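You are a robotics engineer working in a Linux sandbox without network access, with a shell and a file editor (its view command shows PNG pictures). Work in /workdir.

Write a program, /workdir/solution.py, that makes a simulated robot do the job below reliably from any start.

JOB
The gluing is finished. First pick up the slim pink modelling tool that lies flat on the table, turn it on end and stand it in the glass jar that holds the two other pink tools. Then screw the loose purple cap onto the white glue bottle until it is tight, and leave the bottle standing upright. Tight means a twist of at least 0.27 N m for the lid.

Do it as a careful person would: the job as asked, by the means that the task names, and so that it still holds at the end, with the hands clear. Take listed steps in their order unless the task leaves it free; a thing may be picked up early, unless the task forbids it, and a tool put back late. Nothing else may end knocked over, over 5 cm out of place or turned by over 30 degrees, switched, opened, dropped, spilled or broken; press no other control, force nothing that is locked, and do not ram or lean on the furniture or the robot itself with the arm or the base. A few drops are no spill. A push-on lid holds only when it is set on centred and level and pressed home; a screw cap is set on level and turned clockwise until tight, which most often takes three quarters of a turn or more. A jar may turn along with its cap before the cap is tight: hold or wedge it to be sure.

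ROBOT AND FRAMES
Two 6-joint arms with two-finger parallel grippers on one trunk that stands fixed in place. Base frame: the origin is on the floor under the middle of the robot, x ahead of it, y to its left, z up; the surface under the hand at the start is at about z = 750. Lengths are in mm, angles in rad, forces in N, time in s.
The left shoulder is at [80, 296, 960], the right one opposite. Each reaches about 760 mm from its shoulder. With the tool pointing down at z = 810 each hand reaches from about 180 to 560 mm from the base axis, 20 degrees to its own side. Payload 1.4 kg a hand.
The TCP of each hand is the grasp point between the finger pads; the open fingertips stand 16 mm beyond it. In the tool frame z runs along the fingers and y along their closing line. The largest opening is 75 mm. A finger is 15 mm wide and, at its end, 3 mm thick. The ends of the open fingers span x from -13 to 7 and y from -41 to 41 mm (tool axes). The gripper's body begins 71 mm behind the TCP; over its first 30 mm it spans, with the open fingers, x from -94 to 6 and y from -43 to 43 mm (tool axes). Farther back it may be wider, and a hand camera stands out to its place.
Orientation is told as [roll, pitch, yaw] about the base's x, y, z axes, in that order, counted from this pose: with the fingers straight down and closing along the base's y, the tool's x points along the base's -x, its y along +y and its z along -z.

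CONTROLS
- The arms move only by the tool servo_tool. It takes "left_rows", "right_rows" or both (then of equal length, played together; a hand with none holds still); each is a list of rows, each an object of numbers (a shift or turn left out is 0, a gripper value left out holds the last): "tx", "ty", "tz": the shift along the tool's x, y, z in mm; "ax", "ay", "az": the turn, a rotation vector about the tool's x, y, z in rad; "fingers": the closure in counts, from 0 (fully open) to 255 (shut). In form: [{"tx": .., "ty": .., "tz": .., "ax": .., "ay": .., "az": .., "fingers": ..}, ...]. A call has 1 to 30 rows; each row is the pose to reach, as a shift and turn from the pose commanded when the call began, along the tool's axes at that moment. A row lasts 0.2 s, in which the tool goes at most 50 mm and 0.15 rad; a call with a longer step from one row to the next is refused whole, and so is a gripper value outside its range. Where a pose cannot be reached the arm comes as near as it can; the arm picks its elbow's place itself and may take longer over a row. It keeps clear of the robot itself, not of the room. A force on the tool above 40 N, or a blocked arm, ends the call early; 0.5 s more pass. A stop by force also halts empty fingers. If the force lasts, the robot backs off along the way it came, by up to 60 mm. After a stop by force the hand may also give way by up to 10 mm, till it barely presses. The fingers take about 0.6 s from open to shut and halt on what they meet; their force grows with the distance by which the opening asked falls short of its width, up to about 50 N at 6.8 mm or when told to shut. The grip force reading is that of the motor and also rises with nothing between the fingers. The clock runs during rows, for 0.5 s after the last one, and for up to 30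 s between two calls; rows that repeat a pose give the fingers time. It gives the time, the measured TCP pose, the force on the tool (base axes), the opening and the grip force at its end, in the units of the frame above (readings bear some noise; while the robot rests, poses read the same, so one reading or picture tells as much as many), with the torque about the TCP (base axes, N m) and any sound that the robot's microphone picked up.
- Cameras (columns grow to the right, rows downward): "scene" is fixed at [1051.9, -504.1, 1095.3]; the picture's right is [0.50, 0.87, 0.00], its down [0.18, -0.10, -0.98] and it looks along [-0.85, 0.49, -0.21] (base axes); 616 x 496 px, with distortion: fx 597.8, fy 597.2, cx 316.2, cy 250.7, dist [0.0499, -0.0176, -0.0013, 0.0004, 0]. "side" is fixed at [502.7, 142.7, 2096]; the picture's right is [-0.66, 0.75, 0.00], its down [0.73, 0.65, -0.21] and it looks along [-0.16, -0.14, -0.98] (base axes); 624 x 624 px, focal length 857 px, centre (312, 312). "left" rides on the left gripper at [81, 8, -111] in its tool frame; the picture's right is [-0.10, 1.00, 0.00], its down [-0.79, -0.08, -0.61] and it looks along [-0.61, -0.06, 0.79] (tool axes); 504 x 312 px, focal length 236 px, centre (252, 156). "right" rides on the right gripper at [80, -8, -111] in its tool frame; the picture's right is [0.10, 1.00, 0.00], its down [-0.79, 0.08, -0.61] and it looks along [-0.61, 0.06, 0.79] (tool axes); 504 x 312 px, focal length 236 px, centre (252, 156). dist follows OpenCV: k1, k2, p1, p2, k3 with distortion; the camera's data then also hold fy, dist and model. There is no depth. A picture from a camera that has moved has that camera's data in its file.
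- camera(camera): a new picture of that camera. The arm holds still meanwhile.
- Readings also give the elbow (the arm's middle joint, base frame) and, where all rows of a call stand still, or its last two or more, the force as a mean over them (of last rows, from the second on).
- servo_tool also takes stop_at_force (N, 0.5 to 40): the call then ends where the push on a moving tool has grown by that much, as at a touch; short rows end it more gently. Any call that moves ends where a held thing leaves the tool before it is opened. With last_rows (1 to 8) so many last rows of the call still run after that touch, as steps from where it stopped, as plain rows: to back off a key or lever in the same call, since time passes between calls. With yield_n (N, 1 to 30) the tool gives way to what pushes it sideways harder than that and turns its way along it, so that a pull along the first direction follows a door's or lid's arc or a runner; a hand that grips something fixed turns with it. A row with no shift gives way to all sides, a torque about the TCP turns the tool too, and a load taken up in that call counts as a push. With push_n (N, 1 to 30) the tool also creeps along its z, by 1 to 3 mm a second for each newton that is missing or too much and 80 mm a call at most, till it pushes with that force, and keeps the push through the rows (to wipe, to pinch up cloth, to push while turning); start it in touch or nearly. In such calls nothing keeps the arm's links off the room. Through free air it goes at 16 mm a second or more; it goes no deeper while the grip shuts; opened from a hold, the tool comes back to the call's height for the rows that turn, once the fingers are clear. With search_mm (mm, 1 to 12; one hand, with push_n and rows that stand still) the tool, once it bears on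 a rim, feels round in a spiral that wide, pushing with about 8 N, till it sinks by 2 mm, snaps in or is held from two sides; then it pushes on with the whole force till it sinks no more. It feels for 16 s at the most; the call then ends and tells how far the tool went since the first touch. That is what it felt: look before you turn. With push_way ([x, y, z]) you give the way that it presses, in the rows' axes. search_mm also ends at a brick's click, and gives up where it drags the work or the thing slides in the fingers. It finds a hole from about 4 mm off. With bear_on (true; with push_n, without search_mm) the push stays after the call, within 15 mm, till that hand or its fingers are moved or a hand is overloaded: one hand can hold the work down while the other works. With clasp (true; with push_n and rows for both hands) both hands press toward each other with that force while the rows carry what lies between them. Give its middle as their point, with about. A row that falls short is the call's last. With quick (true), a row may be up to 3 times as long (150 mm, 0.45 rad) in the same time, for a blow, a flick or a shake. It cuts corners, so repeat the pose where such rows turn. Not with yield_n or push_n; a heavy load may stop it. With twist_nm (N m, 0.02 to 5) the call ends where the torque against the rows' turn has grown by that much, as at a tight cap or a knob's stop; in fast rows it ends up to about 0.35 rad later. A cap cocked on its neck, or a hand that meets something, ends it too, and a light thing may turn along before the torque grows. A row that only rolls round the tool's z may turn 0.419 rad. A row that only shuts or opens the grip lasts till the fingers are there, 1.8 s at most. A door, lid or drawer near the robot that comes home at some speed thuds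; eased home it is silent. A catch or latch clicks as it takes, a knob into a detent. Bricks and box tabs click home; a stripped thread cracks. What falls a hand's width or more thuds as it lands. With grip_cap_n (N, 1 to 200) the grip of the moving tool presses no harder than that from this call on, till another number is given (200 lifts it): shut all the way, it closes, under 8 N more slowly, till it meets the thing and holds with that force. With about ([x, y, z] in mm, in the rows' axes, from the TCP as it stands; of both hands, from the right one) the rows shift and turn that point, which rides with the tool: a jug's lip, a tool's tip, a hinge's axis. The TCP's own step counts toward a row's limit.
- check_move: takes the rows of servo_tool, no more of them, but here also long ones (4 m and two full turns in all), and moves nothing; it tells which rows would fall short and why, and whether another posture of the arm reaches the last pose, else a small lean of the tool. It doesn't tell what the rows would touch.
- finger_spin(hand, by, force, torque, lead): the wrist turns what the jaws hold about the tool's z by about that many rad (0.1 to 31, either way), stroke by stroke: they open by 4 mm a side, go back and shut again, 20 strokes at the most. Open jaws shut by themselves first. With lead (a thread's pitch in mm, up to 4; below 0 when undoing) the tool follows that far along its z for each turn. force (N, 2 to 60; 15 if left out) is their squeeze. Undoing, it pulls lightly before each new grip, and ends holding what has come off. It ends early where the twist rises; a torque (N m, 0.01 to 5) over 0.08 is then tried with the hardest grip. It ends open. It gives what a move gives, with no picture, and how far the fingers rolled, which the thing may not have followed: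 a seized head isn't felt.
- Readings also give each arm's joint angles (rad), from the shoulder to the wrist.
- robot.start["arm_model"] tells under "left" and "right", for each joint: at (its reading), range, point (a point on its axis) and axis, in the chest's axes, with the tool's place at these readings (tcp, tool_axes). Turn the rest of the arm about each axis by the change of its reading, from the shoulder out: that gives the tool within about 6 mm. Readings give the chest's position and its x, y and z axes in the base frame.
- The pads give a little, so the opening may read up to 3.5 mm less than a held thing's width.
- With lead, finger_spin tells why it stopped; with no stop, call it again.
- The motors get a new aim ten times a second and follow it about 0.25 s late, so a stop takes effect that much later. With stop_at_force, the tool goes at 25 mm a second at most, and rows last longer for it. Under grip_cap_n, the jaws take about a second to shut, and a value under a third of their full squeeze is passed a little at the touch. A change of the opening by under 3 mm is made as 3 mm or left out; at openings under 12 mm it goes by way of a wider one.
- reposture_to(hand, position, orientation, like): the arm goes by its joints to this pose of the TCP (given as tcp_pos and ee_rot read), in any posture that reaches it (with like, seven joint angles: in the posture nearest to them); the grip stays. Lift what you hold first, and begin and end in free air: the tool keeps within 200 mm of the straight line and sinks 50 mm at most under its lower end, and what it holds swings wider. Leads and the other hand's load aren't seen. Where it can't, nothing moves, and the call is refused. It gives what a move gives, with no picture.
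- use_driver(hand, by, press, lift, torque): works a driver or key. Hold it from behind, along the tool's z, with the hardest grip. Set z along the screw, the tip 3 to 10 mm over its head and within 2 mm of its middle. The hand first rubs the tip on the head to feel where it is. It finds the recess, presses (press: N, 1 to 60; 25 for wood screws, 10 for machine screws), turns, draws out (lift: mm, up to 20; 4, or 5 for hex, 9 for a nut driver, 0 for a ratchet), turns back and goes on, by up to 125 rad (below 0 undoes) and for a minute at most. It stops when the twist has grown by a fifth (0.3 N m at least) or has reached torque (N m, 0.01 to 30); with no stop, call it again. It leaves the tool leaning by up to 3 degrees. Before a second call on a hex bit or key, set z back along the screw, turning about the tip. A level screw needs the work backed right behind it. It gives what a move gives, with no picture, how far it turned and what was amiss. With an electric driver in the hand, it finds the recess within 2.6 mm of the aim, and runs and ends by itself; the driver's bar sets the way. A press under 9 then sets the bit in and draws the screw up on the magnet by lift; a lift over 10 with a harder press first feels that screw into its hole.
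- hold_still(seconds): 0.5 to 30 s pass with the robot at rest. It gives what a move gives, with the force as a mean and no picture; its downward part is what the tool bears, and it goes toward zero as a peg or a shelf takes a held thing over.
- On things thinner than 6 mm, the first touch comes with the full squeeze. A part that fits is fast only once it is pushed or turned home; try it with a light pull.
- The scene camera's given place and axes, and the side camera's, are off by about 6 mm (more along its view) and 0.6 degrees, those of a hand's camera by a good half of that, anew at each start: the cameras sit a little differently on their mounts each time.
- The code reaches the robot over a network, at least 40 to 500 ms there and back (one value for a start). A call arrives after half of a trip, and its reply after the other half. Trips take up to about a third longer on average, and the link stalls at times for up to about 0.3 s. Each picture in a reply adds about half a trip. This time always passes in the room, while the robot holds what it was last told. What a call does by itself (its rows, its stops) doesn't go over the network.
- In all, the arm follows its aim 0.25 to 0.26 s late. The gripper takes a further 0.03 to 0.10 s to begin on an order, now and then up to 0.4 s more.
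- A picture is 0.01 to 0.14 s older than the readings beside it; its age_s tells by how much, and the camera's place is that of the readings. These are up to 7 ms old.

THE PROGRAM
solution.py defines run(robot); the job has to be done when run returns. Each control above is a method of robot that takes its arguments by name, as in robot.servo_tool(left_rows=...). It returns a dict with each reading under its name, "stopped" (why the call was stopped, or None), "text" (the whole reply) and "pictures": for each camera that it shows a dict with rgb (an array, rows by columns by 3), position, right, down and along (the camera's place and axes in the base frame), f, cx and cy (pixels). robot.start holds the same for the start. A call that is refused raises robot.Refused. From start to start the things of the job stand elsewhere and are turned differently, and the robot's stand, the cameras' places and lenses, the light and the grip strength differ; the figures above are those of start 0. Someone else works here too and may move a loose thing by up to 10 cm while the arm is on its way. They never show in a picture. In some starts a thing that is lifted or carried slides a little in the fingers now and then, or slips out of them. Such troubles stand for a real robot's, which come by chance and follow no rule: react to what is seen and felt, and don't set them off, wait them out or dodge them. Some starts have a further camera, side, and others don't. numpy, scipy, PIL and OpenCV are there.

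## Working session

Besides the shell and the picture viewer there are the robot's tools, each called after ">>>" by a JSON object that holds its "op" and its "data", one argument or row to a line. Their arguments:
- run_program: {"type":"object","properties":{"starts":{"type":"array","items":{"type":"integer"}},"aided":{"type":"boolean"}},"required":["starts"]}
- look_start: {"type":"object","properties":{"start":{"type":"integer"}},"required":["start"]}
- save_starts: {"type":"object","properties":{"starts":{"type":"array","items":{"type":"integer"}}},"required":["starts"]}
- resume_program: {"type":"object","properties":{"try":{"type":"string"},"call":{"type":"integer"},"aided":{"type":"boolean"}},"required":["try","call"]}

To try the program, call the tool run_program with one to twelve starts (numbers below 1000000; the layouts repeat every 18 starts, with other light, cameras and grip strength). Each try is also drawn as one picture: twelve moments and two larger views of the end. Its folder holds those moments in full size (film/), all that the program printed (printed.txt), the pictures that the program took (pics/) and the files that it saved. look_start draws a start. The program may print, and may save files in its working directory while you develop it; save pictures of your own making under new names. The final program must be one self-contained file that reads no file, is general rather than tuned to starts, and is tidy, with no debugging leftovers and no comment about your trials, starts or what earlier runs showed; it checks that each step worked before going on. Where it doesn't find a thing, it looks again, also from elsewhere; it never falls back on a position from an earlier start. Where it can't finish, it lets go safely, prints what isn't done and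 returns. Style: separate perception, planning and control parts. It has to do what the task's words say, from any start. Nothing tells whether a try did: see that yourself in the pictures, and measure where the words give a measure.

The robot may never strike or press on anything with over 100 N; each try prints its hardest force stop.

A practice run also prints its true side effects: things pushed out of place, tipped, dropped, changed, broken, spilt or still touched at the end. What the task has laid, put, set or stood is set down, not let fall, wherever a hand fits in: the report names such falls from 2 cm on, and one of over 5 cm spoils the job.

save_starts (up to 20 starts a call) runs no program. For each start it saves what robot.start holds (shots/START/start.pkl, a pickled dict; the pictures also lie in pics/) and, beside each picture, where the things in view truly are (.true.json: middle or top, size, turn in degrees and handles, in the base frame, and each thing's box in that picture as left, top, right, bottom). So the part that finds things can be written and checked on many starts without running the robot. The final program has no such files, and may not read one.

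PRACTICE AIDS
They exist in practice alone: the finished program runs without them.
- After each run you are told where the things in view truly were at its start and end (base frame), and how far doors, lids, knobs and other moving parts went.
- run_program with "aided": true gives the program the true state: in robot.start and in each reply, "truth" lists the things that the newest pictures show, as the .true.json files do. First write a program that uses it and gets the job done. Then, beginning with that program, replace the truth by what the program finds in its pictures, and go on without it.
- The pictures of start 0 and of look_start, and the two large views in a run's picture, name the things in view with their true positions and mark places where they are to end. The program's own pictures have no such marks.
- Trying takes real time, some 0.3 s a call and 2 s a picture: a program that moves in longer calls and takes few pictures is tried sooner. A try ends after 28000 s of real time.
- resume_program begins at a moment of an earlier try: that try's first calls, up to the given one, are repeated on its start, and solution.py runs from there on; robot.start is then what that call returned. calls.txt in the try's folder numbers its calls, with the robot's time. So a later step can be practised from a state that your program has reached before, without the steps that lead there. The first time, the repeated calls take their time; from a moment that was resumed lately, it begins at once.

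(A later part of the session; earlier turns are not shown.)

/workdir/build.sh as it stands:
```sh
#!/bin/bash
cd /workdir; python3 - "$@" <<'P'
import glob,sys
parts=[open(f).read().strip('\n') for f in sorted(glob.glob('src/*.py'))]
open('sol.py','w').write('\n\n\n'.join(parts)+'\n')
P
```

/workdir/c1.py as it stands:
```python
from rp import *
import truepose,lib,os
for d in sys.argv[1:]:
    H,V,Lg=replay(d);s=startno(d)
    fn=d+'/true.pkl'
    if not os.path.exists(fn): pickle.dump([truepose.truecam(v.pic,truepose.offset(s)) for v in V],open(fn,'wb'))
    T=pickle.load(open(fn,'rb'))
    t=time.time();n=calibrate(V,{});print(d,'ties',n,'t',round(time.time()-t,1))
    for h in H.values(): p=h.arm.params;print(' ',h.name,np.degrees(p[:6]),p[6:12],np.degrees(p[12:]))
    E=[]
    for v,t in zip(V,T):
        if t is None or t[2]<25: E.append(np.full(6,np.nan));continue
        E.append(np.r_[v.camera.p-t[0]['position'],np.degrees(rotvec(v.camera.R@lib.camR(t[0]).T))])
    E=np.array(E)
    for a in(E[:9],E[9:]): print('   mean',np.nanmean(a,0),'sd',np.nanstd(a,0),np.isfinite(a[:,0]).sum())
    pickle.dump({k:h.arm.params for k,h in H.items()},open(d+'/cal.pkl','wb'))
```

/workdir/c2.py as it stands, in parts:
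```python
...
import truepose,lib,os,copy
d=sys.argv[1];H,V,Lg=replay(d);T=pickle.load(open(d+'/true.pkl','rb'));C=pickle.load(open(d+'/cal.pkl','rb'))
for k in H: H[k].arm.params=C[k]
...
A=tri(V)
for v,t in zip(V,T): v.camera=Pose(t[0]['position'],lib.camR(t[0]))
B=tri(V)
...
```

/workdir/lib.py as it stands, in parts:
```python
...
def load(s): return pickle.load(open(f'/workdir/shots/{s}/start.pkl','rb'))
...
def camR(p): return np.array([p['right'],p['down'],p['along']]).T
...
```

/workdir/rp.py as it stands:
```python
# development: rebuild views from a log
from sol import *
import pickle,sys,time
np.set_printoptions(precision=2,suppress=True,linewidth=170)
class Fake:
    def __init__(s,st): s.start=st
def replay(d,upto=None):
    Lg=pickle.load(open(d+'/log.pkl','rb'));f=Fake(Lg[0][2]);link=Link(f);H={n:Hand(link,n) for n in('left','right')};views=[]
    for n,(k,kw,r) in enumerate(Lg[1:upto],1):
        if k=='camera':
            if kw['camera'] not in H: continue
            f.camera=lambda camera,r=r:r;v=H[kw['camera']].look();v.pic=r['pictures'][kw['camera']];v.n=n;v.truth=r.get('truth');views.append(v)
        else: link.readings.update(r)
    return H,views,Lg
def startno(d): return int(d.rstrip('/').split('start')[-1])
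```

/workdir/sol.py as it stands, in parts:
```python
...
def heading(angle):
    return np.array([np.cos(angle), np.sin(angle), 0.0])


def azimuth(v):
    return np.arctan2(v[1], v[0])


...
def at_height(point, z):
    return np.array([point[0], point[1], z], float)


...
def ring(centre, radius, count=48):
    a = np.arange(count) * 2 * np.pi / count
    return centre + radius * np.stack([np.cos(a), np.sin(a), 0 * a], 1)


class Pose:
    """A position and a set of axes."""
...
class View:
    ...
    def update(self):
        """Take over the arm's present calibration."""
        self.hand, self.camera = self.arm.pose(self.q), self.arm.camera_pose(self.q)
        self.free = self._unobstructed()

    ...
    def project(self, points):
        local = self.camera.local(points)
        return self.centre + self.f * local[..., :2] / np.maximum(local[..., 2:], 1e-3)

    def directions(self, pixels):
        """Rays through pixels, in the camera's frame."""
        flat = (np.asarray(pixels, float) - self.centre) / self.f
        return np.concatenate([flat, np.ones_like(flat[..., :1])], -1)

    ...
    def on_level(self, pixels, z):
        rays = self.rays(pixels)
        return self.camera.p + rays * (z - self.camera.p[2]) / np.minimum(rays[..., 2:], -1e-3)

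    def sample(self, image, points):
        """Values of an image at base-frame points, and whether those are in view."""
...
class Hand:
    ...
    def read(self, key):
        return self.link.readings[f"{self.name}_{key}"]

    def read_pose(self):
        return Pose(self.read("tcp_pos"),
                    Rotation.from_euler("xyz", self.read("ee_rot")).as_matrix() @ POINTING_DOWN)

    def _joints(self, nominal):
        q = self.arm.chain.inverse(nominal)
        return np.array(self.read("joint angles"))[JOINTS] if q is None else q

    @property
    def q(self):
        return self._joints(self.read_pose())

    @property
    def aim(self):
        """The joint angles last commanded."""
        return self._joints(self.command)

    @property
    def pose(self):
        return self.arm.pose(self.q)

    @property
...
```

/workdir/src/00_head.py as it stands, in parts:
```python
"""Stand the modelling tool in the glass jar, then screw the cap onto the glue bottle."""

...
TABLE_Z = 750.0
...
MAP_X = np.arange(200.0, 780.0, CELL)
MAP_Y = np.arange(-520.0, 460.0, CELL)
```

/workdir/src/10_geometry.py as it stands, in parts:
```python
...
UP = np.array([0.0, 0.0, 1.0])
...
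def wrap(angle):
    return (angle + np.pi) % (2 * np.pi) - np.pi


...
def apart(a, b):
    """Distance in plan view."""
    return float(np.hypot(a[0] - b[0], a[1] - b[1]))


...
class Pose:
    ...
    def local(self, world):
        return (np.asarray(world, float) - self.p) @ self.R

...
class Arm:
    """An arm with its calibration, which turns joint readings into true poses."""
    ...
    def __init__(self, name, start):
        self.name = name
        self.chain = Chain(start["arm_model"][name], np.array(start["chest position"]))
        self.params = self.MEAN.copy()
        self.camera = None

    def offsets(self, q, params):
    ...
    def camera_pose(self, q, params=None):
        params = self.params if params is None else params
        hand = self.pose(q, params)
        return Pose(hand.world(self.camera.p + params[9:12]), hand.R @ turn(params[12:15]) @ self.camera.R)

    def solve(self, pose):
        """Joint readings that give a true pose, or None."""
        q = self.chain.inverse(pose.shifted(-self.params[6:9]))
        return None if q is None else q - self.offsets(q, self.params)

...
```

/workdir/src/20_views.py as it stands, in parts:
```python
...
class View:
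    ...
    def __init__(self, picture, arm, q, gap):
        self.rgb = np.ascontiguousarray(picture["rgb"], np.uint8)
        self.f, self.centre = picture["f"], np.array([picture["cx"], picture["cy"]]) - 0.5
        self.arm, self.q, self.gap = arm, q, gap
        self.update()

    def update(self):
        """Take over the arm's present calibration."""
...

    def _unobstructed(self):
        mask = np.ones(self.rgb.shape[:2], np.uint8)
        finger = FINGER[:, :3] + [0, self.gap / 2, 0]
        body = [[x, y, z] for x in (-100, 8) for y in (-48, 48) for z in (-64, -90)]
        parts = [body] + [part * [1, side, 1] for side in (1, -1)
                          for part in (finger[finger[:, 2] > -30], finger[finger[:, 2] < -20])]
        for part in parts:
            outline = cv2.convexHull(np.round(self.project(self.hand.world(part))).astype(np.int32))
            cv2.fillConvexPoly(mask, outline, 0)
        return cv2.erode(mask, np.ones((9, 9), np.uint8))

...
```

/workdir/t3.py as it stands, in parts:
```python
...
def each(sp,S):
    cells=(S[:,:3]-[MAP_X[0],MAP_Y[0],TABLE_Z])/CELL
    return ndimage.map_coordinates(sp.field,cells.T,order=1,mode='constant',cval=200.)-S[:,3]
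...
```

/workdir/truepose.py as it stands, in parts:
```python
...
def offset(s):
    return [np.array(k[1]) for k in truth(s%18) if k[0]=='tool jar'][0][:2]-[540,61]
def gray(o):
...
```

View /workdir/v/a.png

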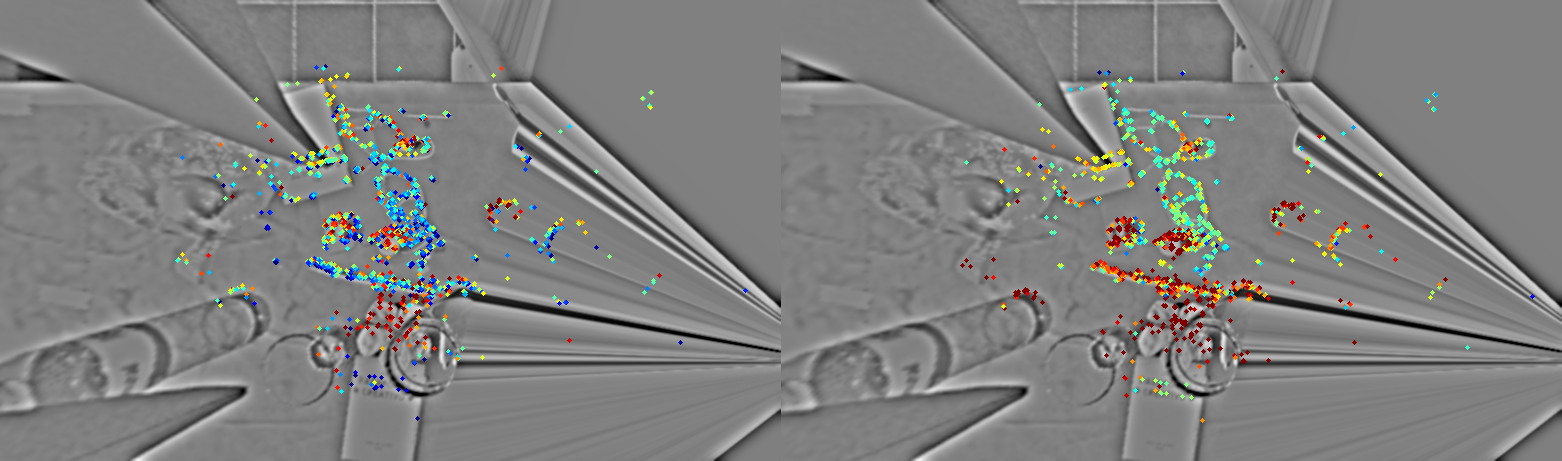

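```bash
cd /workdir && cat > src/21_calib.py <<'E'
PLAN_STEP = 1.25
PLAN = np.stack(np.broadcast_arrays(np.arange(MAP_X[0], MAP_X[-1], PLAN_STEP)[:, None],
                                    np.arange(MAP_Y[0], MAP_Y[-1], PLAN_STEP), TABLE_Z + 1), -1)


def plan_point(cells):
    """Base-frame points of (column, row) places in a plan view."""
    return PLAN[0, 0] + PLAN_STEP * np.c_[cells[:, 1], cells[:, 0], np.zeros(len(cells))]


def footprint(view, points):
    """How many mm of the table one pixel covers there."""
    reach = np.linalg.norm(points - view.camera.p, axis=-1)
    return view.camera.local(points)[..., 2] * reach / (view.f * (view.camera.p[2] - TABLE_Z))


def plan_view(view):
    """The table's texture as seen from above, and where it is seen sharply enough."""
    values, seen = view.sample(np.log(view.rgb.mean(2, dtype=np.float32) + 12), PLAN)
    seen &= footprint(view, PLAN) < 3.8
    texture = cv2.GaussianBlur(values, (0, 0), 0.9) - cv2.GaussianBlur(values, (0, 0), 5)
    return texture, cv2.erode(seen.astype(np.uint8), np.ones((15, 15), np.uint8))


def rough_sightings(views):
    """Rows of (spot, view, column, row) for spots that two views share; needs no calibration."""
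    sift, found, rows = cv2.SIFT_create(500, contrastThreshold=0.02), [], []
    for texture, seen in map(plan_view, views):
        keys, codes = sift.detectAndCompute((128 + 140 * texture).clip(0, 255).astype(np.uint8), seen)
        found.append((plan_point(np.array([k.pt for k in keys]).reshape(-1, 2)), codes,
                      np.radians([k.angle for k in keys])))
    for i, j in combinations(range(len(views)), 2):
        (a, codes_a, angles_a), (b, codes_b, angles_b) = found[i], found[j]
        if min(len(a), len(b)) < 3:
            continue
        cost = cdist(codes_a, codes_b)
        cost[(cdist(a, b) > 90) | (abs(wrap(angles_a[:, None] - angles_b)) > 0.5)] = 420
        best, ranked = cost.argmin(1), np.sort(cost, 1)
        mutual = cost.argmin(0)[best] == np.arange(len(a))
        for k in np.flatnonzero(mutual & (ranked[:, 0] < 0.72 * np.minimum(ranked[:, 1], 420))):
            spot = len(rows) // 2
            rows += [(spot, i, *views[i].project(a[k])), (spot, j, *views[j].project(b[best[k]]))]
    return np.array(rows).reshape(-1, 4)


def peak_offset(left, middle, right):
    return 0.5 * (left - right) / (left - 2 * middle + right - 1e-9)


def fine_sightings(views, search, half=6):
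    """The same for many views at once, by correlation with their common plan view."""
    textures, masks = map(np.array, zip(*map(plan_view, views)))
    count, edge, rows = masks.sum(0, dtype=int), half + search, []
    ranked = np.sort(np.where(masks, textures, np.float32(9)), 0)
    common = sum(np.take_along_axis(ranked, k.clip(0)[None], 0)[0] for k in (count // 2, (count - 1) // 2)) / 2
    common[count == 0] = 0
    inner = np.zeros_like(masks[0])
    inner[edge:-edge, edge:-edge] = count[edge:-edge, edge:-edge] >= 2
    corners = cv2.goodFeaturesToTrack(np.tanh(common * 8), 700, 0.002, 8, mask=inner, blockSize=5)
    for spot, (x, y) in enumerate(corners.reshape(-1, 2).astype(int)):
        patch = common[y - half:y + half + 1, x - half:x + half + 1]
        for i in np.flatnonzero(masks[:, y, x]):
            score = cv2.matchTemplate(textures[i, y - edge:y + edge + 1, x - edge:x + edge + 1],
                                      patch, cv2.TM_CCOEFF_NORMED)
            _, top, _, (u, v) = cv2.minMaxLoc(score)
            if top > 0.72 and 0 < u < 2 * search and 0 < v < 2 * search:
                cell = [x + u - search + peak_offset(*score[v, u - 1:u + 2]),
                        y + v - search + peak_offset(*score[v - 1:v + 2, u])]
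                rows.append((spot, i, *views[i].project(plan_point(np.array([cell]))[0])))
    return np.array(rows).reshape(-1, 4)


class Bundle:
    """Sightings of spots on or just above the table, and the arms' errors that explain them."""

    def __init__(self, views, sightings):
        spots = sightings[:, 0].astype(int)
        sightings = sightings[np.bincount(spots)[spots] > 1]
        self.views, self.arms = views, list(dict.fromkeys(view.arm for view in views))
        self.spot = np.unique(sightings[:, 0], return_inverse=True)[1]
        self.view = sightings[:, 1].astype(int)
        self.rays = np.array([views[i].directions(row[2:]) for i, row in zip(self.view, sightings)])
        self.grain = np.array([footprint(views[i], views[i].on_level(row[2:], TABLE_Z))
                               for i, row in zip(self.view, sightings)])
        self.weight, self.flatness = np.ones(len(self.spot)), np.ones(self.spot.max() + 1)

    def _params(self, x):
        return dict(zip(self.arms, Arm.MEAN + Arm.SPREAD * x.reshape(len(self.arms), -1)))

    def _misses(self, x):
        """How far each ray passes its spot in mm, and the spots' heights."""
        params = self._params(x)
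        cameras = [view.arm.camera_pose(view.q, params[view.arm]) for view in self.views]
        places = np.array([camera.p for camera in cameras])[self.view]
        rays = np.einsum("nij,nj->ni", np.array([camera.R for camera in cameras])[self.view], self.rays)
        slopes = rays[:, :2] / np.minimum(rays[:, 2:], -0.05)
        lines = np.c_[places[:, :2] + slopes * (TABLE_Z + 1 - places[:, 2:]), slopes]

        def total(values):
            return np.bincount(self.spot, values * self.weight)

        lines -= (np.array([total(column) for column in lines.T]) / total(1)).T[self.spot]
        hits, slopes = lines[:, :2], lines[:, 2:]
        heights = -total((hits * slopes).sum(1)) / (total((slopes ** 2).sum(1)) + self.flatness)
        return hits + slopes * heights[self.spot, None], heights

    def _residuals(self, x):
        misses, heights = self._misses(x)
        return np.concatenate([(misses * np.sqrt(self.weight)[:, None]).ravel(), heights * np.sqrt(self.flatness), x]
                              + [arm.fingertip_misses(params) for arm, params in self._params(x).items()])

    def adjust(self, noises):
        """Refit with ever less tolerance (in pixels); gives the number of sightings that agree."""
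        x = np.concatenate([(arm.params - Arm.MEAN) / Arm.SPREAD for arm in self.arms])
        for noise in noises:
            spread = noise * self.grain
            for _ in range(3):
                misses, heights = self._misses(x)
                self.weight = 1 / (spread ** 2 + (misses ** 2).sum(1) / 2)
                self.flatness = 0.5 / (4 * noise ** 2 + heights ** 2 * np.where(heights > 0, 2, 0.3))
            x = least_squares(self._residuals, x, max_nfev=2).x
        for arm, params in self._params(x).items():
            arm.params = params
        for view in self.views:
            view.update()
        return int((np.linalg.norm(self._misses(x)[0], axis=1) < 0.7 * self.grain).sum())


def calibrate(views):
    """Calibrate the arms from overlapping views of the table; gives the number of good sightings."""
    Bundle(views, rough_sightings(views)).adjust((12, 6, 3, 1.5, 1))
    Bundle(views, fine_sightings(views, 5)).adjust((1, 0.5, 0.4))
    return Bundle(views, fine_sightings(views, 4)).adjust((0.4, 0.3, 0.3, 0.3))
E
python3 - <<'E'
s=open('/workdir/src/10_geometry.py').read()
s=s.replace('''    def solve(self, pose):''','''    def fingertip_misses(self, params):
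        return []

    def solve(self, pose):''')
open('/workdir/src/10_geometry.py','w').write(s)
E
sed -i 's/calibrate(V,{})/calibrate(V)/' c1.py; ./build.sh; time python3 c1.py runs/006_start*
```

```text
runs/006_start0 ties 1480 t 7.6
  left [ 0.265 -0.089 -0.45   2.445 -0.024  1.526] [ 1.349 -0.276 -4.233 -0.081 -0.827 -7.008] [-0.305  0.27  -0.008  0.335  0.05   0.21 ]
  right [-0.257 -0.928  0.174  5.753  0.071  2.865] [14.651  0.276 -5.91  -1.142 -1.112  1.416] [0.072 0.159 0.06  0.566 0.261 0.497]
   mean [-8.779  0.017  3.205 -0.217  0.569 -0.252] sd [1.453 2.661 0.896 0.373 0.197 0.114] 7
   mean [-8.005 -1.65   1.923  0.029  0.56  -0.162] sd [1.665 1.707 2.444 0.276 0.164 0.162] 9
runs/006_start1 ties 1430 t 7.4
  left [ 0.266  0.275 -0.306  0.48   0.246  1.161] [ 2.999 -1.432 -0.234  0.784 -0.45  -0.089] [-0.394 -0.402 -0.009  0.253  0.254  0.145]
  right [-0.125 -0.019 -0.256  3.393 -0.09  -2.427] [13.001  1.432 -4.429  1.608 -1.438 -5.889] [ 0.171 -0.473 -0.014  0.49   0.211  0.483]
   mean [ 1.131 -1.966  1.793  0.218  0.524 -0.234] sd [2.37  2.89  2.227 0.432 0.274 0.175] 8
   mean [ 2.885 -4.224  3.583  0.447  0.753 -0.106] sd [1.347 2.191 4.688 0.385 0.277 0.205] 9
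runs/006_start10 ties 1510 t 7.6
  left [-0.204  0.295 -0.751  3.028 -2.498  2.228] [11.325  2.092 -1.344 -2.303  0.43   2.803] [ 0.127  0.008 -0.041  0.336  0.223  0.511]
  right [0.063 0.017 0.058 1.465 0.45  2.528] [ 4.675 -2.092  1.268 -4.547 -1.037  0.495] [-0.296 -0.125  0.058  0.458  0.491  0.496]
   mean [-0.13  -2.408  2.852 -0.191  0.914 -0.342] sd [2.137 3.17  2.205 0.47  0.259 0.149] 9
   mean [ 2.781 -2.319  2.141 -0.177  1.089 -0.372] sd [1.922 1.866 3.125 0.313 0.217 0.153] 9
runs/006_start15 ties 1395 t 7.1
  left [ 0.321 -0.819  0.803 -2.1    0.674  3.243] [ 4.833 -2.751  1.753  0.717  1.662  0.909] [-0.106  0.052 -0.073  0.732  0.287  0.314]
  right [ 0.073 -0.688  0.567 -0.074  1.29   3.682] [11.167  2.751 -1.242  0.754 -2.509 -2.657] [-0.212  0.258  0.093  0.561  0.357  0.576]
   mean [ 7.677 -1.543 -0.937  0.316  0.173 -0.185] sd [2.809 1.751 2.394 0.223 0.387 0.141] 9
   mean [ 9.03  -1.58   0.996  0.252  0.301 -0.181] sd [1.911 2.555 1.592 0.268 0.223 0.119] 8
runs/006_start24 ties 1358 t 7.6
  left [ 0.278 -0.299 -0.003  2.064  0.05   4.208] [ 7.389  1.026 -4.173  2.476 -3.519  0.363] [-0.088  0.027 -0.002  0.485  0.378  0.093]
  right [ 0.229 -0.057  0.16   2.345  0.198 -0.925] [ 8.611 -1.026 -0.007  1.079 -1.447 -0.083] [0.389 0.249 0.009 0.37  0.28  0.568]
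   mean [-3.105  1.723  3.099 -0.464  0.396  0.004] sd [1.879 3.842 1.074 0.492 0.216 0.173] 9
   mean [-0.086 -1.124  2.863 -0.038  0.733  0.005] sd [1.935 2.249 2.312 0.289 0.14  0.208] 9
runs/006_start5 ties 1228 t 7.0
  left [-0.184  0.066  0.329  0.002 -1.411 -3.05 ] [10.91  -1.193  3.272 -0.478  1.539 -2.853] [0.114 0.061 0.019 0.462 0.274 0.289]
  right [ 0.048  0.192  0.04  -1.111 -0.432  1.024] [ 5.09   1.193  4.373 -3.018 -3.832  0.865] [ 0.031 -0.247  0.08   0.496  0.287  0.441]
   mean [ 8.446 -0.431  2.739  0.081  0.862  0.11 ] sd [2.717 3.513 2.48  0.47  0.41  0.103] 9
   mean [10.536  1.431  3.997 -0.13   1.2    0.098] sd [1.957 2.067 4.059 0.308 0.291 0.141] 9
real	0m44.734s
user	0m58.069s
sys	0m1.592s
```

```bash
cd /workdir && cat > c3.py <<'E'
from rp import *
import truepose,lib,glob
rows=[]
for d in sorted(glob.glob('runs/006_*')):
    H,V,Lg=replay(d);T=pickle.load(open(d+'/true.pkl','rb'));tr={t['name']:t for t in Lg[0][2]['truth']}
    off=np.r_[truepose.offset(startno(d)),0];row=[]
    b=[t for r in Lg if r[0]=='camera' for t in r[2]['truth'] if t['name']=='glue bottle'][0]['centre']
    for i,P,r in[(7,np.array([420,110,760])+off,20),(6,np.r_[b[:2],860],60),(10,np.r_[b[:2],860],50),(9,np.r_[b[:2],860],50),(11,np.array([540,61,840])+off,60),(8,np.array([540,61,840])+off,60),(3,np.array([540,61,840])+off,60),(17,np.array([501,-53,754])+off,65)]:
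        u=lib.project(T[i][0],P)[0]
        row.append(cv2.resize(cv2.getRectSubPix(V[i].rgb,(2*r,2*r),tuple(map(float,u))),(200,200),interpolation=cv2.INTER_CUBIC))
    rows.append(np.hstack(row))
cv2.imwrite('v/a.png',np.vstack(rows)[...,::-1])
E
python3 c3.py
```

```text
(no output)
```

View /workdir/v/a.png

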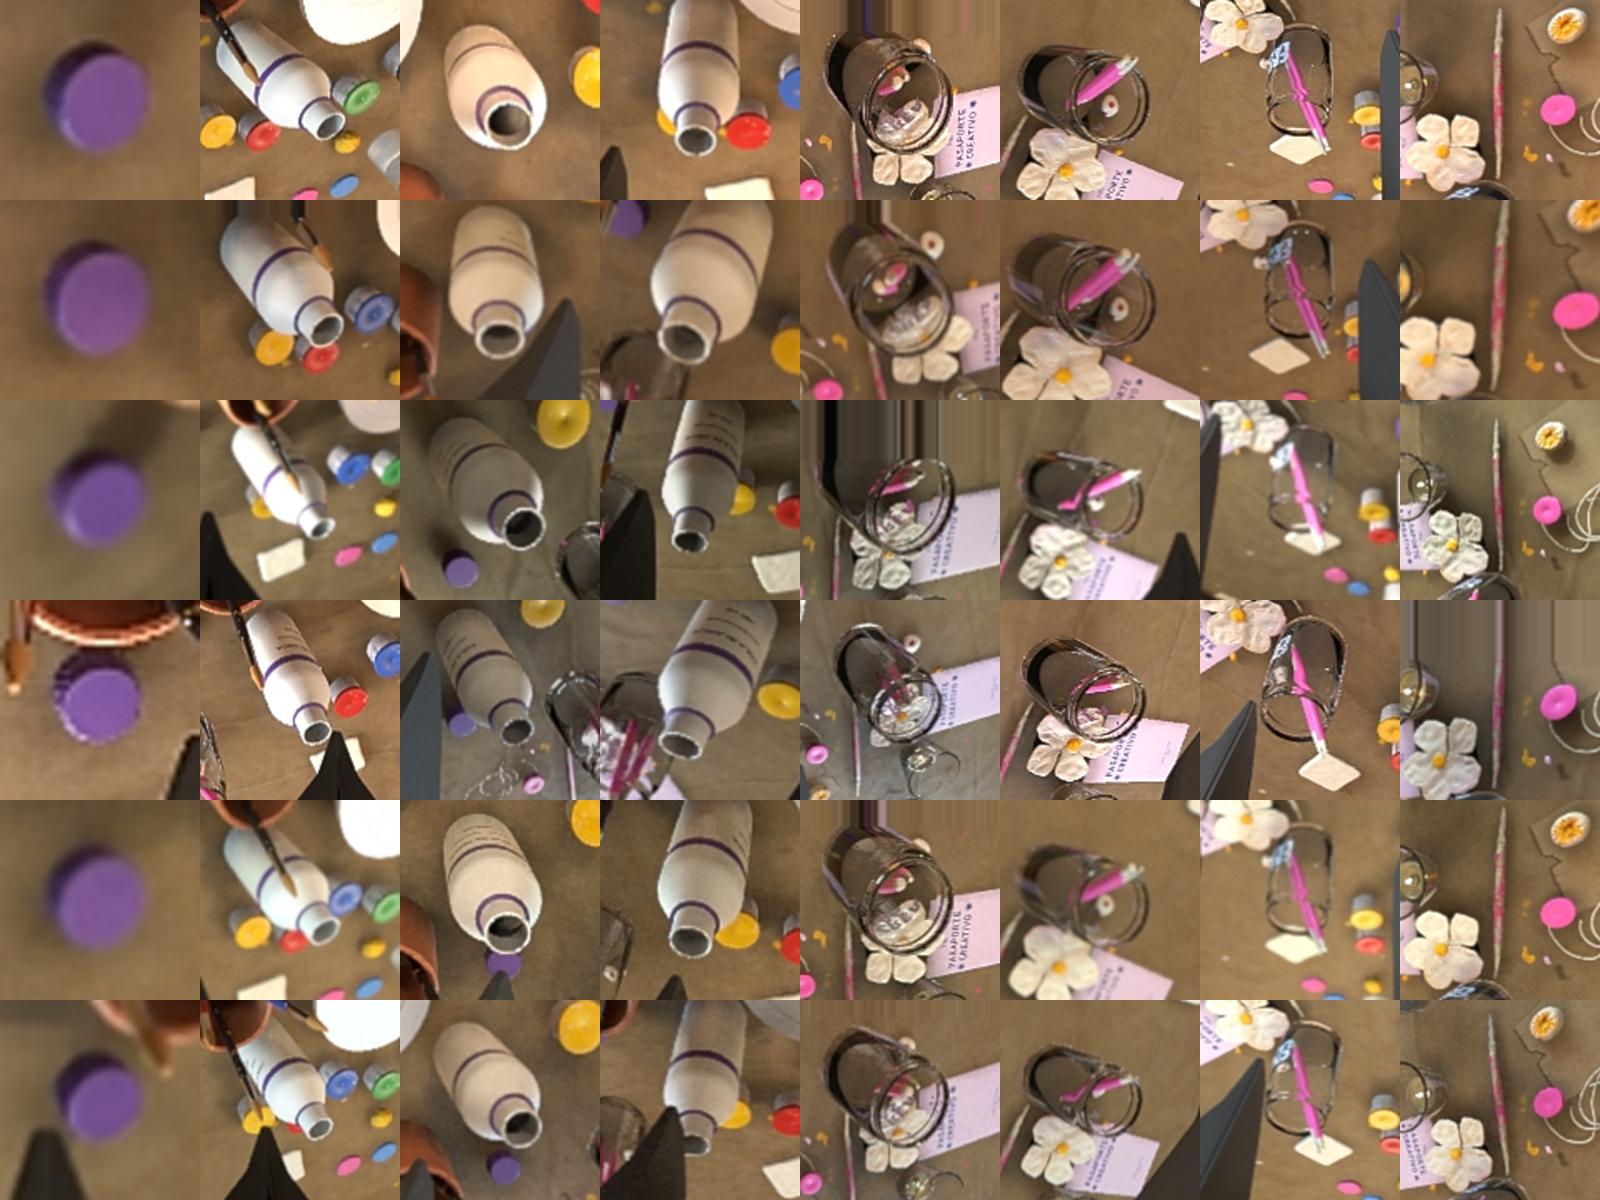

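```bash
cd /workdir && cat > c3.py <<'E'
from rp import *
import truepose,lib,glob
def lc(rgb):
    l=np.log(rgb.astype(np.float32)+8);return np.stack([l[...,0]-l[...,1],l[...,2]-l[...,1],l.mean(-1)],-1)
for d in sorted(glob.glob('runs/006_*')):
    H,V,Lg=replay(d);T=pickle.load(open(d+'/true.pkl','rb'))
    off=np.r_[truepose.offset(startno(d)),0]
    b=np.array([t for r in Lg if r[0]=='camera' for t in r[2]['truth'] if t['name']=='glue bottle'][0]['centre'])
    for v,t in zip(V,T): v.camera=Pose(t[0]['position'],lib.camR(t[0]))
    for W in(V[:9],V[9:]):
        P=PLAN[60:360:8,::8];pp=[]
        for v in W:
            x,m=v.sample(lc(v.rgb),P);m&=footprint(v,P)<3;pp.append(np.median(x[m],0))
        pap=np.median(pp,0);o=f'{d[-7:]} pap{pap} sd{np.std(pp,0)}'
        for n,f in dict(cap=lambda v:ring(off+[420,110,768],7,8),band=lambda v:np.array([at_height(b,855)+27*heading(azimuth(v.camera.p-b)+a) for a in(-.4,0,.4)]),white=lambda v:np.array([at_height(b,868)+25*heading(azimuth(v.camera.p-b)+a) for a in(-.4,0,.4)]),
            tool=lambda v:off+[501,-53,755]+np.linspace(-35,35,15)[:,None]*heading(1.361),end=lambda v:off+[501,-53,755]+np.linspace(-65,-50,5)[:,None]*heading(1.361),pot=lambda v:ring(off+[454,-29,760],4,4)).items():
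            xs=[]
            for v in W:
                x,m=v.sample(lc(v.rgb),f(v));xs+=list(x[m]-pap)
            o+=f' {n}{np.median(xs,0)}'
        print(o)
E
python3 c3.py
```

```text
Traceback (most recent call last):
  File "/workdir/c3.py", line 9, in <module>
    for v,t in zip(V,T): v.camera=Pose(t[0]['position'],lib.camR(t[0]))
                                       ~^^^
TypeError: 'NoneType' object is not subscriptable
```

```bash
cd /workdir && sed -i "s/for v,t in zip(V,T): v.camera=.*/for v,t in zip(V,T):\n        if t: v.camera=Pose(t[0]['position'],lib.camR(t[0]))/" c3.py && sed -i 's/^def lc/np.set_printoptions(precision=2)\ndef lc/' c3.py && python3 c3.py
```

```text
_start0 pap[ 0.23 -0.31  4.7 ] sd[0.02 0.05 0.05] cap[0.14 0.75 0.09] band[-0.23  0.31  0.8 ] white[-0.22  0.3   0.85] tool[0.12 0.26 0.3 ] end[-0.14  0.18  0.52] pot[0.58 0.79 0.46]
_start0 pap[ 0.24 -0.27  4.8 ] sd[0.02 0.04 0.05] cap[0.13 0.67 0.14] band[-0.05  0.13  0.44] white[-0.13  0.16  0.61] tool[0.1  0.25 0.29] end[-0.15  0.17  0.55] pot[0.51 0.74 0.41]
_start1 pap[ 0.25 -0.32  4.67] sd[0.02 0.05 0.07] cap[0.11 0.72 0.07] band[-0.24  0.29  0.75] white[-0.24  0.3   0.86] tool[0.12 0.24 0.31] end[-0.13  0.15  0.43] pot[0.64 0.79 0.43]
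_start1 pap[ 0.25 -0.34  4.63] sd[0.02 0.05 0.06] cap[0.09 0.69 0.15] band[-0.08  0.11  0.47] white[-0.09  0.15  0.62] tool[0.15 0.26 0.28] end[-0.13  0.18  0.44] pot[0.62 0.77 0.51]
start10 pap[ 0.15 -0.27  4.8 ] sd[0.02 0.04 0.14] cap[0.16 0.79 0.04] band[-0.15  0.27  0.77] white[-0.15  0.27  0.77] tool[0.18 0.28 0.08] end[-0.11  0.16  0.45] pot[0.66 0.83 0.41]
start10 pap[ 0.11 -0.23  4.73] sd[0.01 0.04 0.09] cap[ 0.19  0.72 -0.03] band[-0.02  0.05 -0.1 ] white[-0.08  0.13  0.22] tool[0.14 0.2  0.06] end[-0.09  0.12  0.52] pot[0.6  0.68 0.39]
start15 pap[ 0.22 -0.27  4.79] sd[0.01 0.03 0.08] cap[0.14 0.78 0.08] band[-0.21  0.24  0.76] white[-0.21  0.25  0.77] tool[0.16 0.29 0.2 ] end[-0.14  0.18  0.54] pot[0.55 0.79 0.43]
start15 pap[ 0.13 -0.19  4.64] sd[0.02 0.04 0.06] cap[0.12 0.73 0.09] band[-0.05  0.06  0.29] white[-0.05  0.07  0.48] tool[0.11 0.24 0.23] end[-0.11  0.15  0.56] pot[0.51 0.66 0.53]
start24 pap[ 0.18 -0.33  4.77] sd[0.02 0.05 0.05] cap[0.1  0.71 0.23] band[-0.21  0.3   0.69] white[-0.18  0.32  0.8 ] tool[0.13 0.27 0.34] end[-0.11  0.17  0.49] pot[0.53 0.77 0.47]
start24 pap[ 0.19 -0.31  4.67] sd[0.01 0.03 0.07] cap[0.12 0.68 0.14] band[-0.14  0.21  0.56] white[-0.18  0.22  0.73] tool[0.14 0.28 0.26] end[-0.12  0.16  0.46] pot[0.67 0.79 0.46]
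_start5 pap[ 0.16 -0.27  4.77] sd[0.02 0.03 0.06] cap[0.12 0.7  0.18] band[-0.21  0.28  0.67] white[-0.18  0.27  0.71] tool[0.15 0.26 0.28] end[-0.12  0.16  0.46] pot[0.48 0.74 0.47]
_start5 pap[ 0.18 -0.24  4.73] sd[0.01 0.03 0.08] cap[0.16 0.7  0.08] band[-0.06  0.08  0.39] white[-0.08  0.11  0.59] tool[0.11 0.24 0.3 ] end[-0.12  0.15  0.49] pot[0.57 0.74 0.46]
```

```bash
cd /workdir && python3 - <<'E'
s=open('src/20_views.py').read()
s=s.replace('''        self.arm, self.q, self.gap = arm, q, gap
''','''        self.arm, self.q, self.gap = arm, q, gap
        levels = np.log(self.rgb.astype(np.float32) + 8)
        self.logs = np.dstack([levels[..., 0] - levels[..., 1], levels[..., 2] - levels[..., 1], levels.mean(2)])
''')
s=s.replace('''    def _unobstructed(self):''','''    @property
    def tint(self):
        """Redness, blueness and brightness, counted from those of the table."""
        return self.logs - self.arm.table_colour

    def _unobstructed(self):''')
open('src/20_views.py','w').write(s)
s=open('src/10_geometry.py').read()
s=s.replace('''        self.camera = None
''','''        self.camera = self.table_colour = None
''')
open('src/10_geometry.py','w').write(s)
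s=open('src/21_calib.py').read()
s=s.replace('''def calibrate(views):''','''def note_table_colour(views):
    """Keep the table's colour as each camera sees it."""
    points, seen_by = PLAN[60:360:8, ::8], {}
    for view in views:
        colours, seen = view.sample(view.logs, points)
        seen_by.setdefault(view.arm, []).append(colours[seen & (footprint(view, points) < 3)])
    for arm, colours in seen_by.items():
        arm.table_colour = np.median(np.vstack(colours), 0)


def calibrate(views):''')
s=s.replace('''    Bundle(views, rough_sightings(views)).adjust((12, 6, 3, 1.5, 1))
''','''    Bundle(views, rough_sightings(views)).adjust((12, 6, 3, 1.5, 1))
    note_table_colour(views)
''')
s=s.replace("view.sample(np.log(view.rgb.mean(2, dtype=np.float32) + 12), PLAN)","view.sample(view.logs[..., 2].copy(), PLAN)")
open('src/21_calib.py','w').write(s)
E
./build.sh; cat >> rp.py <<'E'
def loaded(d):
    H,V,Lg=replay(d);C=pickle.load(open(d+'/cal.pkl','rb'))
    for k in H: H[k].arm.params=C[k]
    for v in V: v.update()
    note_table_colour(V[:18]);tr={}
    for r in Lg:
        for t in r[2].get('truth',[]):
            n=t['name']
            if n=='lid' and t['size'][2]!=18: continue
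            tr.setdefault(n,np.array(t.get('centre',t.get('top'))))
    return H,V,Lg,tr
E
cat > c4.py <<'E'
from rp import *
import truepose,lib,glob
ims=[]
for name,rs,zs in(('glue bottle',np.arange(0,36,.25),np.arange(920,800,-.25)),('tool jar',np.arange(10,46,.25),np.arange(900,780,-.25))):
  for d in sorted(glob.glob('runs/006_*'))[:4]:
    H,V,Lg,tr=loaded(d);T=pickle.load(open(d+'/true.pkl','rb'));b=tr[name];acc=[]
    for v,t in zip(V,T):
        if not t or t[2]<60: continue
        v.camera=Pose(t[0]['position'],lib.camR(t[0]))
        if apart(v.camera.p,b)>330: continue
        for a in (np.linspace(-1.1,1.1,7) if name[0]=='g' else np.linspace(-3,3,13)):
            P=at_height(b,0)+rs[None,:,None]*heading(azimuth(v.camera.p-b)+a)+zs[:,None,None]*UP
            x,m=v.sample(v.rgb,P);acc.append(np.where(m[...,None],x,np.nan).astype(np.float32))
    I=np.nan_to_num(np.nanmedian(acc,0)).astype(np.uint8)
    if name[0]=='t': I=(I.astype(float)*2).clip(0,255).astype(np.uint8)
    for z in range(780,920,10): 
        y=int((zs[0]-z)*4);cv2.line(I,(0,y),(8,y),(255,0,0));cv2.putText(I,str(z),(10,y+4),0,.35,(255,0,0))
    for r in range(0,46,5): x=int((r-rs[0])*4);cv2.line(I,(x,0),(x,8 if r%10 else 16),(255,0,0))
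    ims.append(I)
cv2.imwrite('v/a.png',cv2.resize(np.hstack(ims)[...,::-1],None,fx=1.4,fy=1.4))
E
python3 c4.py 2>&1 | tail -3
```

```text
(no output)
```

View /workdir/v/a.png

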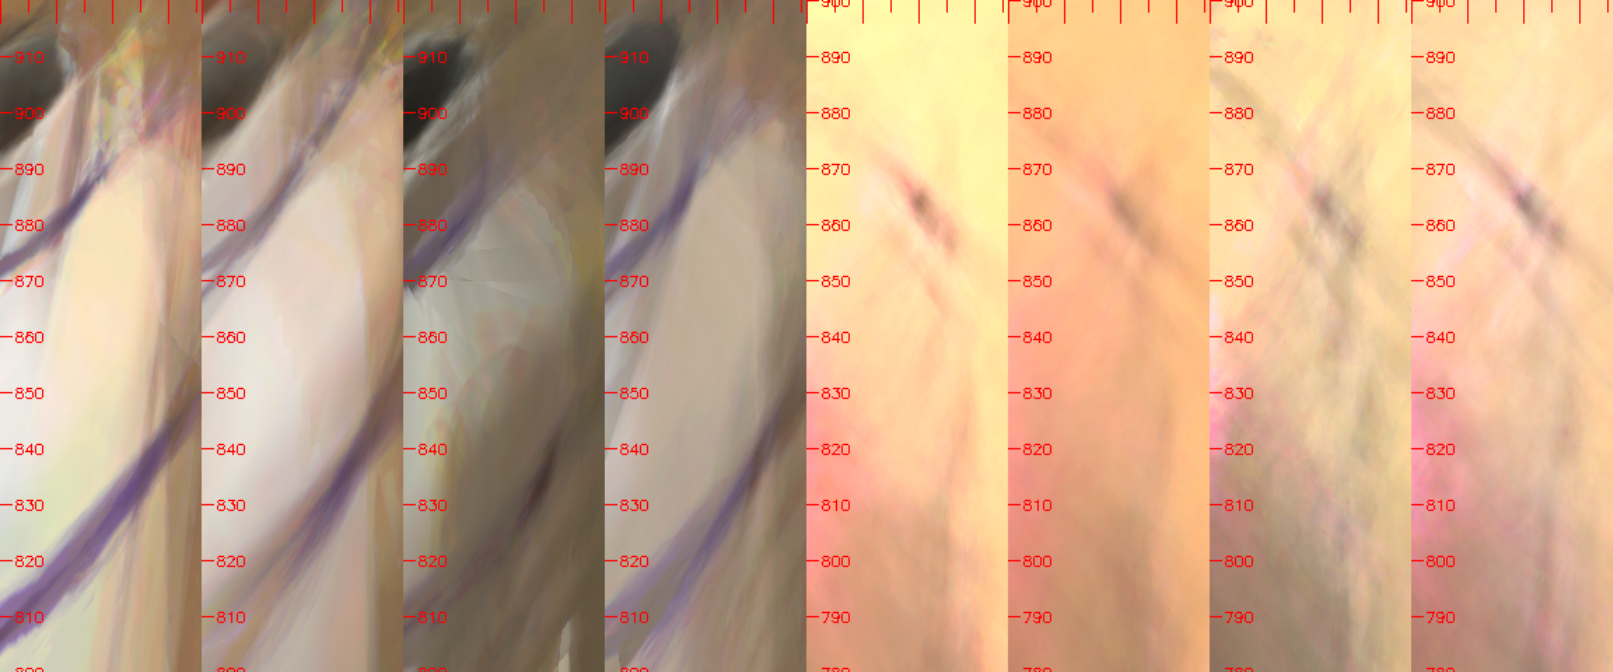

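```bash
cd /workdir && cat > src/22_things.py <<'E'
# ---------------------------------------------------------------------------
# Perception: the things of the job
# ---------------------------------------------------------------------------

CAP_RADIUS, CAP_HEIGHT = 15.0, 18.0
BOTTLE_RADIUS, BOTTLE_HEIGHT = 27.0, 153.0
JAR_RIM_RADIUS, JAR_HEIGHT = 30.5, 114.0
TOOL_LENGTH, TOOL_RADIUS = 163.0, 4.2
SEARCH = PLAN[::2, ::2]
SEARCH_STEP = 2 * PLAN_STEP


def ramp(values, zero, one):
    return np.clip((values - zero) / (one - zero), 0, 1)


def purple(view):
    red, blue, light = cv2.split(view.tint)
    return ramp(blue, 0.1, 0.6) * ramp(red, -0.16, -0.03) * ramp(red, 0.45, 0.32) * ramp(light, 0.7, 0.45)


def pink(view):
    red, blue, _ = cv2.split(view.tint)
    return ramp(red, 0.15, 0.35) * ramp(blue, 0.25, 0.5)


def white(view):
    red, _, light = cv2.split(view.tint)
    return ramp(light, -0.1, 0.5) * ramp(red, 0.1, 0.0) * ramp(red, -0.5, -0.35)


def lightness(view):
    return view.tint[..., 2].copy()


def blueness(view):
    return ramp(view.tint[..., 1], 0.0, 0.6)


def dark_lines(view):
    light = lightness(view)
    return ramp(cv2.morphologyEx(light, cv2.MORPH_BLACKHAT, np.ones((7, 7), np.uint8)), 0.05, 0.7)


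def purple_lines(view):
    """Purple stripes on white."""
    red, blue, light = cv2.split(view.tint)
    kernel = np.ones((9, 9), np.uint8)
    return (ramp(cv2.morphologyEx(light, cv2.MORPH_BLACKHAT, kernel), 0.05, 0.6)
            * ramp(cv2.morphologyEx(red + blue, cv2.MORPH_TOPHAT, kernel), 0.05, 0.3) * ramp(blue, 0.1, 0.3))


def level_map(views, feature, height):
    """A feature's mean over the views, on a level at some height over the table."""
    points, total, count = SEARCH + (height - 1) * UP, 0, 0
    for view in views:
        values, seen = view.sample(feature(view), points)
        weight = seen * ramp(footprint(view, SEARCH), 6, 3)
        total, count = total + values * weight, count + weight
    return (total / (count + min(1.5, 0.15 * len(views)))).astype(np.float32)


def ring_mean(values, inner, outer):
    """Mean of a level map over a ring round each of its cells."""
    span = np.arange(-int(outer / SEARCH_STEP) - 1, int(outer / SEARCH_STEP) + 2) * SEARCH_STEP
    radius = np.hypot(span, span[:, None])
    kernel = ramp(radius, inner - 1.25, inner + 1.25) * ramp(radius, outer + 1.25, outer - 1.25)
    return cv2.filter2D(values, -1, kernel / kernel.sum())


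def peak(scores, near=None, within=130.0):
    """The place and value of a level map's greatest value."""
    if near is not None:
        scores = np.where(np.linalg.norm(SEARCH[..., :2] - near[:2], axis=2) < within, scores, -1)
    cell = np.unravel_index(scores.argmax(), scores.shape)
    return at_height(SEARCH[cell], TABLE_Z), float(scores[cell])


def fit_shape(views, marks, start, spans):
    """Shift a shape until it fits the views best; gives its place and the quality of the fit.

    marks(view) lists (image, points, weights): the weighted image values at the points should sum high.
    """
    parts = []
    for view in views:
        distance = np.linalg.norm(view.camera.p - start)
        for image, points, weights in marks(view):
            seen = view.sample(image, start + points)[1].all(0)
            if seen.any():
                parts.append((view, image, points[:, seen], np.array(weights), (200 / distance) ** 2, seen.mean()))
    if not parts:
        return start, 0.0
    steps = np.stack(np.meshgrid(*[np.linspace(-s, s, 7 if s else 1) for s in spans]), -1).reshape(-1, 3)
    place = np.array(start, float)
    for scale in (1, 0.4, 0.15, 0.06):
        places, scores = place + scale * steps, 0
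        for view, image, points, weights, trust, share in parts:
            values = view.sample(image, places[:, None] + points.reshape(-1, 3))[0]
            scores = scores + trust * share * values.reshape(len(places), len(weights), -1).mean(2) @ weights
        place = places[scores.argmax()]
    return place, float(scores.max() / sum(part[4] * part[5] for part in parts))


def facing(view, centre, count=32):
    """Outward normals round an upright thing, and how far the camera stands out along each."""
    normals = ring(np.zeros(3), 1, count)
    return normals, normals @ (view.camera.p - centre)


def edge_width(view, centre):
    return 1.1 * np.linalg.norm(view.camera.p - centre) / view.f


def fit_cap(views, foot, spans=(6, 6, 0)):
    """The middle of the underside of the upright cap."""
    def marks(view):
        normals, out = facing(view, foot)
        lift, width = np.where(out > CAP_RADIUS, 0, CAP_HEIGHT)[:, None] * UP, edge_width(view, foot)
        return [(blueness(view), np.array([normals * (CAP_RADIUS + d) + lift for d in (-width, width)]), (1, -1))]
    return fit_shape(views, marks, foot, spans)


def find_cap(views, near=None):
    top = level_map(views, purple, CAP_HEIGHT)
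    foot, score = peak(ring_mean(top, -9, CAP_RADIUS - 2) - ring_mean(top, CAP_RADIUS + 8, CAP_RADIUS + 16), near)
    return fit_cap(views, foot)[0] if score > 0.4 else None


def fit_bottle(views, mouth, spans=(6, 6, 6)):
    """The middle of the bottle's open mouth."""
    def marks(view):
        normals, out = facing(view, mouth)
        stripes, light, width = purple_lines(view), lightness(view), edge_width(view, mouth)
        return [(0.6 * light, np.array([normals * (9.8 + d) for d in (-width, width)]), (-1, 1)),
                (stripes, normals[None, out > 14] * 14.3 - 19 * UP, (1,)),
                (stripes, normals[None, out > 60] * BOTTLE_RADIUS - 66 * UP, (1,))]
    return fit_shape(views, marks, mouth, spans)


def find_bottle(views, near=None):
    stripes = (ring_mean(level_map(views, purple_lines, BOTTLE_HEIGHT - 66), BOTTLE_RADIUS - 3, BOTTLE_RADIUS + 3)
               + ring_mean(level_map(views, purple_lines, BOTTLE_HEIGHT - 19), 12, 17))
    body = ring_mean(level_map(views, white, BOTTLE_HEIGHT - 40), -9, BOTTLE_RADIUS - 5)
    foot, score = peak(stripes * body, near)
    DBG['bottle'] = score, peak(np.where(np.linalg.norm(SEARCH - foot, axis=2) > 30, stripes * body, 0))[1]
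    return fit_bottle(views, foot + BOTTLE_HEIGHT * UP)[0] if score > 0.03 else None


def fit_jar(views, rim, spans=(6, 6, 5)):
    """The middle of the jar's rim."""
    def marks(view):
        return [(dark_lines(view), ring(np.zeros(3), JAR_RIM_RADIUS, 48)[None], (1,))]
    return fit_shape(views, marks, rim, spans)


def find_jar(views, near=None):
    lines = level_map(views, dark_lines, JAR_HEIGHT)
    rim = ring_mean(lines, JAR_RIM_RADIUS - 2, JAR_RIM_RADIUS + 2) - ring_mean(lines, 37, 44)
    tools = sum(ring_mean(level_map(views, pink, height) ** 2, -9, JAR_RIM_RADIUS) for height in (70, 95, 120))
    foot, score = peak(rim * np.sqrt(tools.clip(0)), near)
    DBG['jar'] = score, peak(np.where(np.linalg.norm(SEARCH - foot, axis=2) > 12, rim * np.sqrt(tools.clip(0)), 0))[1]
    return fit_jar(views, foot + JAR_HEIGHT * UP)[0] if score > 0.005 else None

DBG={}
E
./build.sh; cat > c5.py <<'E'
from rp import *
import glob
for d in sorted(glob.glob('runs/006_*')):
    H,V,Lg,tr=loaded(d);t=time.time()
    for W in(V,V[:9],V[9:]):
        c,b,j=find_cap(W),find_bottle(W),find_jar(W)
        f=lambda a,n,z:None if a is None else a-at_height(tr[n],z)
        print(d[-7:],'cap',f(c,'lid',750),'bot',f(b,'glue bottle',903),'jar',f(j,'tool jar',864),{k:np.array(v)*100 for k,v in DBG.items()},round(time.time()-t,1))
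E
python3 c5.py
```

```text
Traceback (most recent call last):
  File "/workdir/c5.py", line 6, in <module>
    c,b,j=find_cap(W),find_bottle(W),find_jar(W)
                      ~~~~~~~~~~~^^^
  File "/workdir/sol.py", line 559, in find_bottle
    return fit_bottle(views, foot + BOTTLE_HEIGHT * UP)[0] if score > 0.03 else None
           ~~~~~~~~~~^^^^^^^^^^^^^^^^^^^^^^^^^^^^^^^^^^
  File "/workdir/sol.py", line 550, in fit_bottle
    return fit_shape(views, marks, mouth, spans)
  File "/workdir/sol.py", line 501, in fit_shape
    seen = view.sample(image, start + points)[1].all(0)
           ~~~~~~~~~~~^^^^^^^^^^^^^^^^^^^^^^^
  File "/workdir/sol.py", line 263, in sample
    values = cv2.remap(image, pixels, None, cv2.INTER_LINEAR, borderMode=cv2.BORDER_REPLICATE)
cv2.error: OpenCV(4.12.0) /io/opencv/modules/imgproc/src/imgwarp.cpp:1703: error: (-215:Assertion failed) !_map1.empty() in function 'remap'
```

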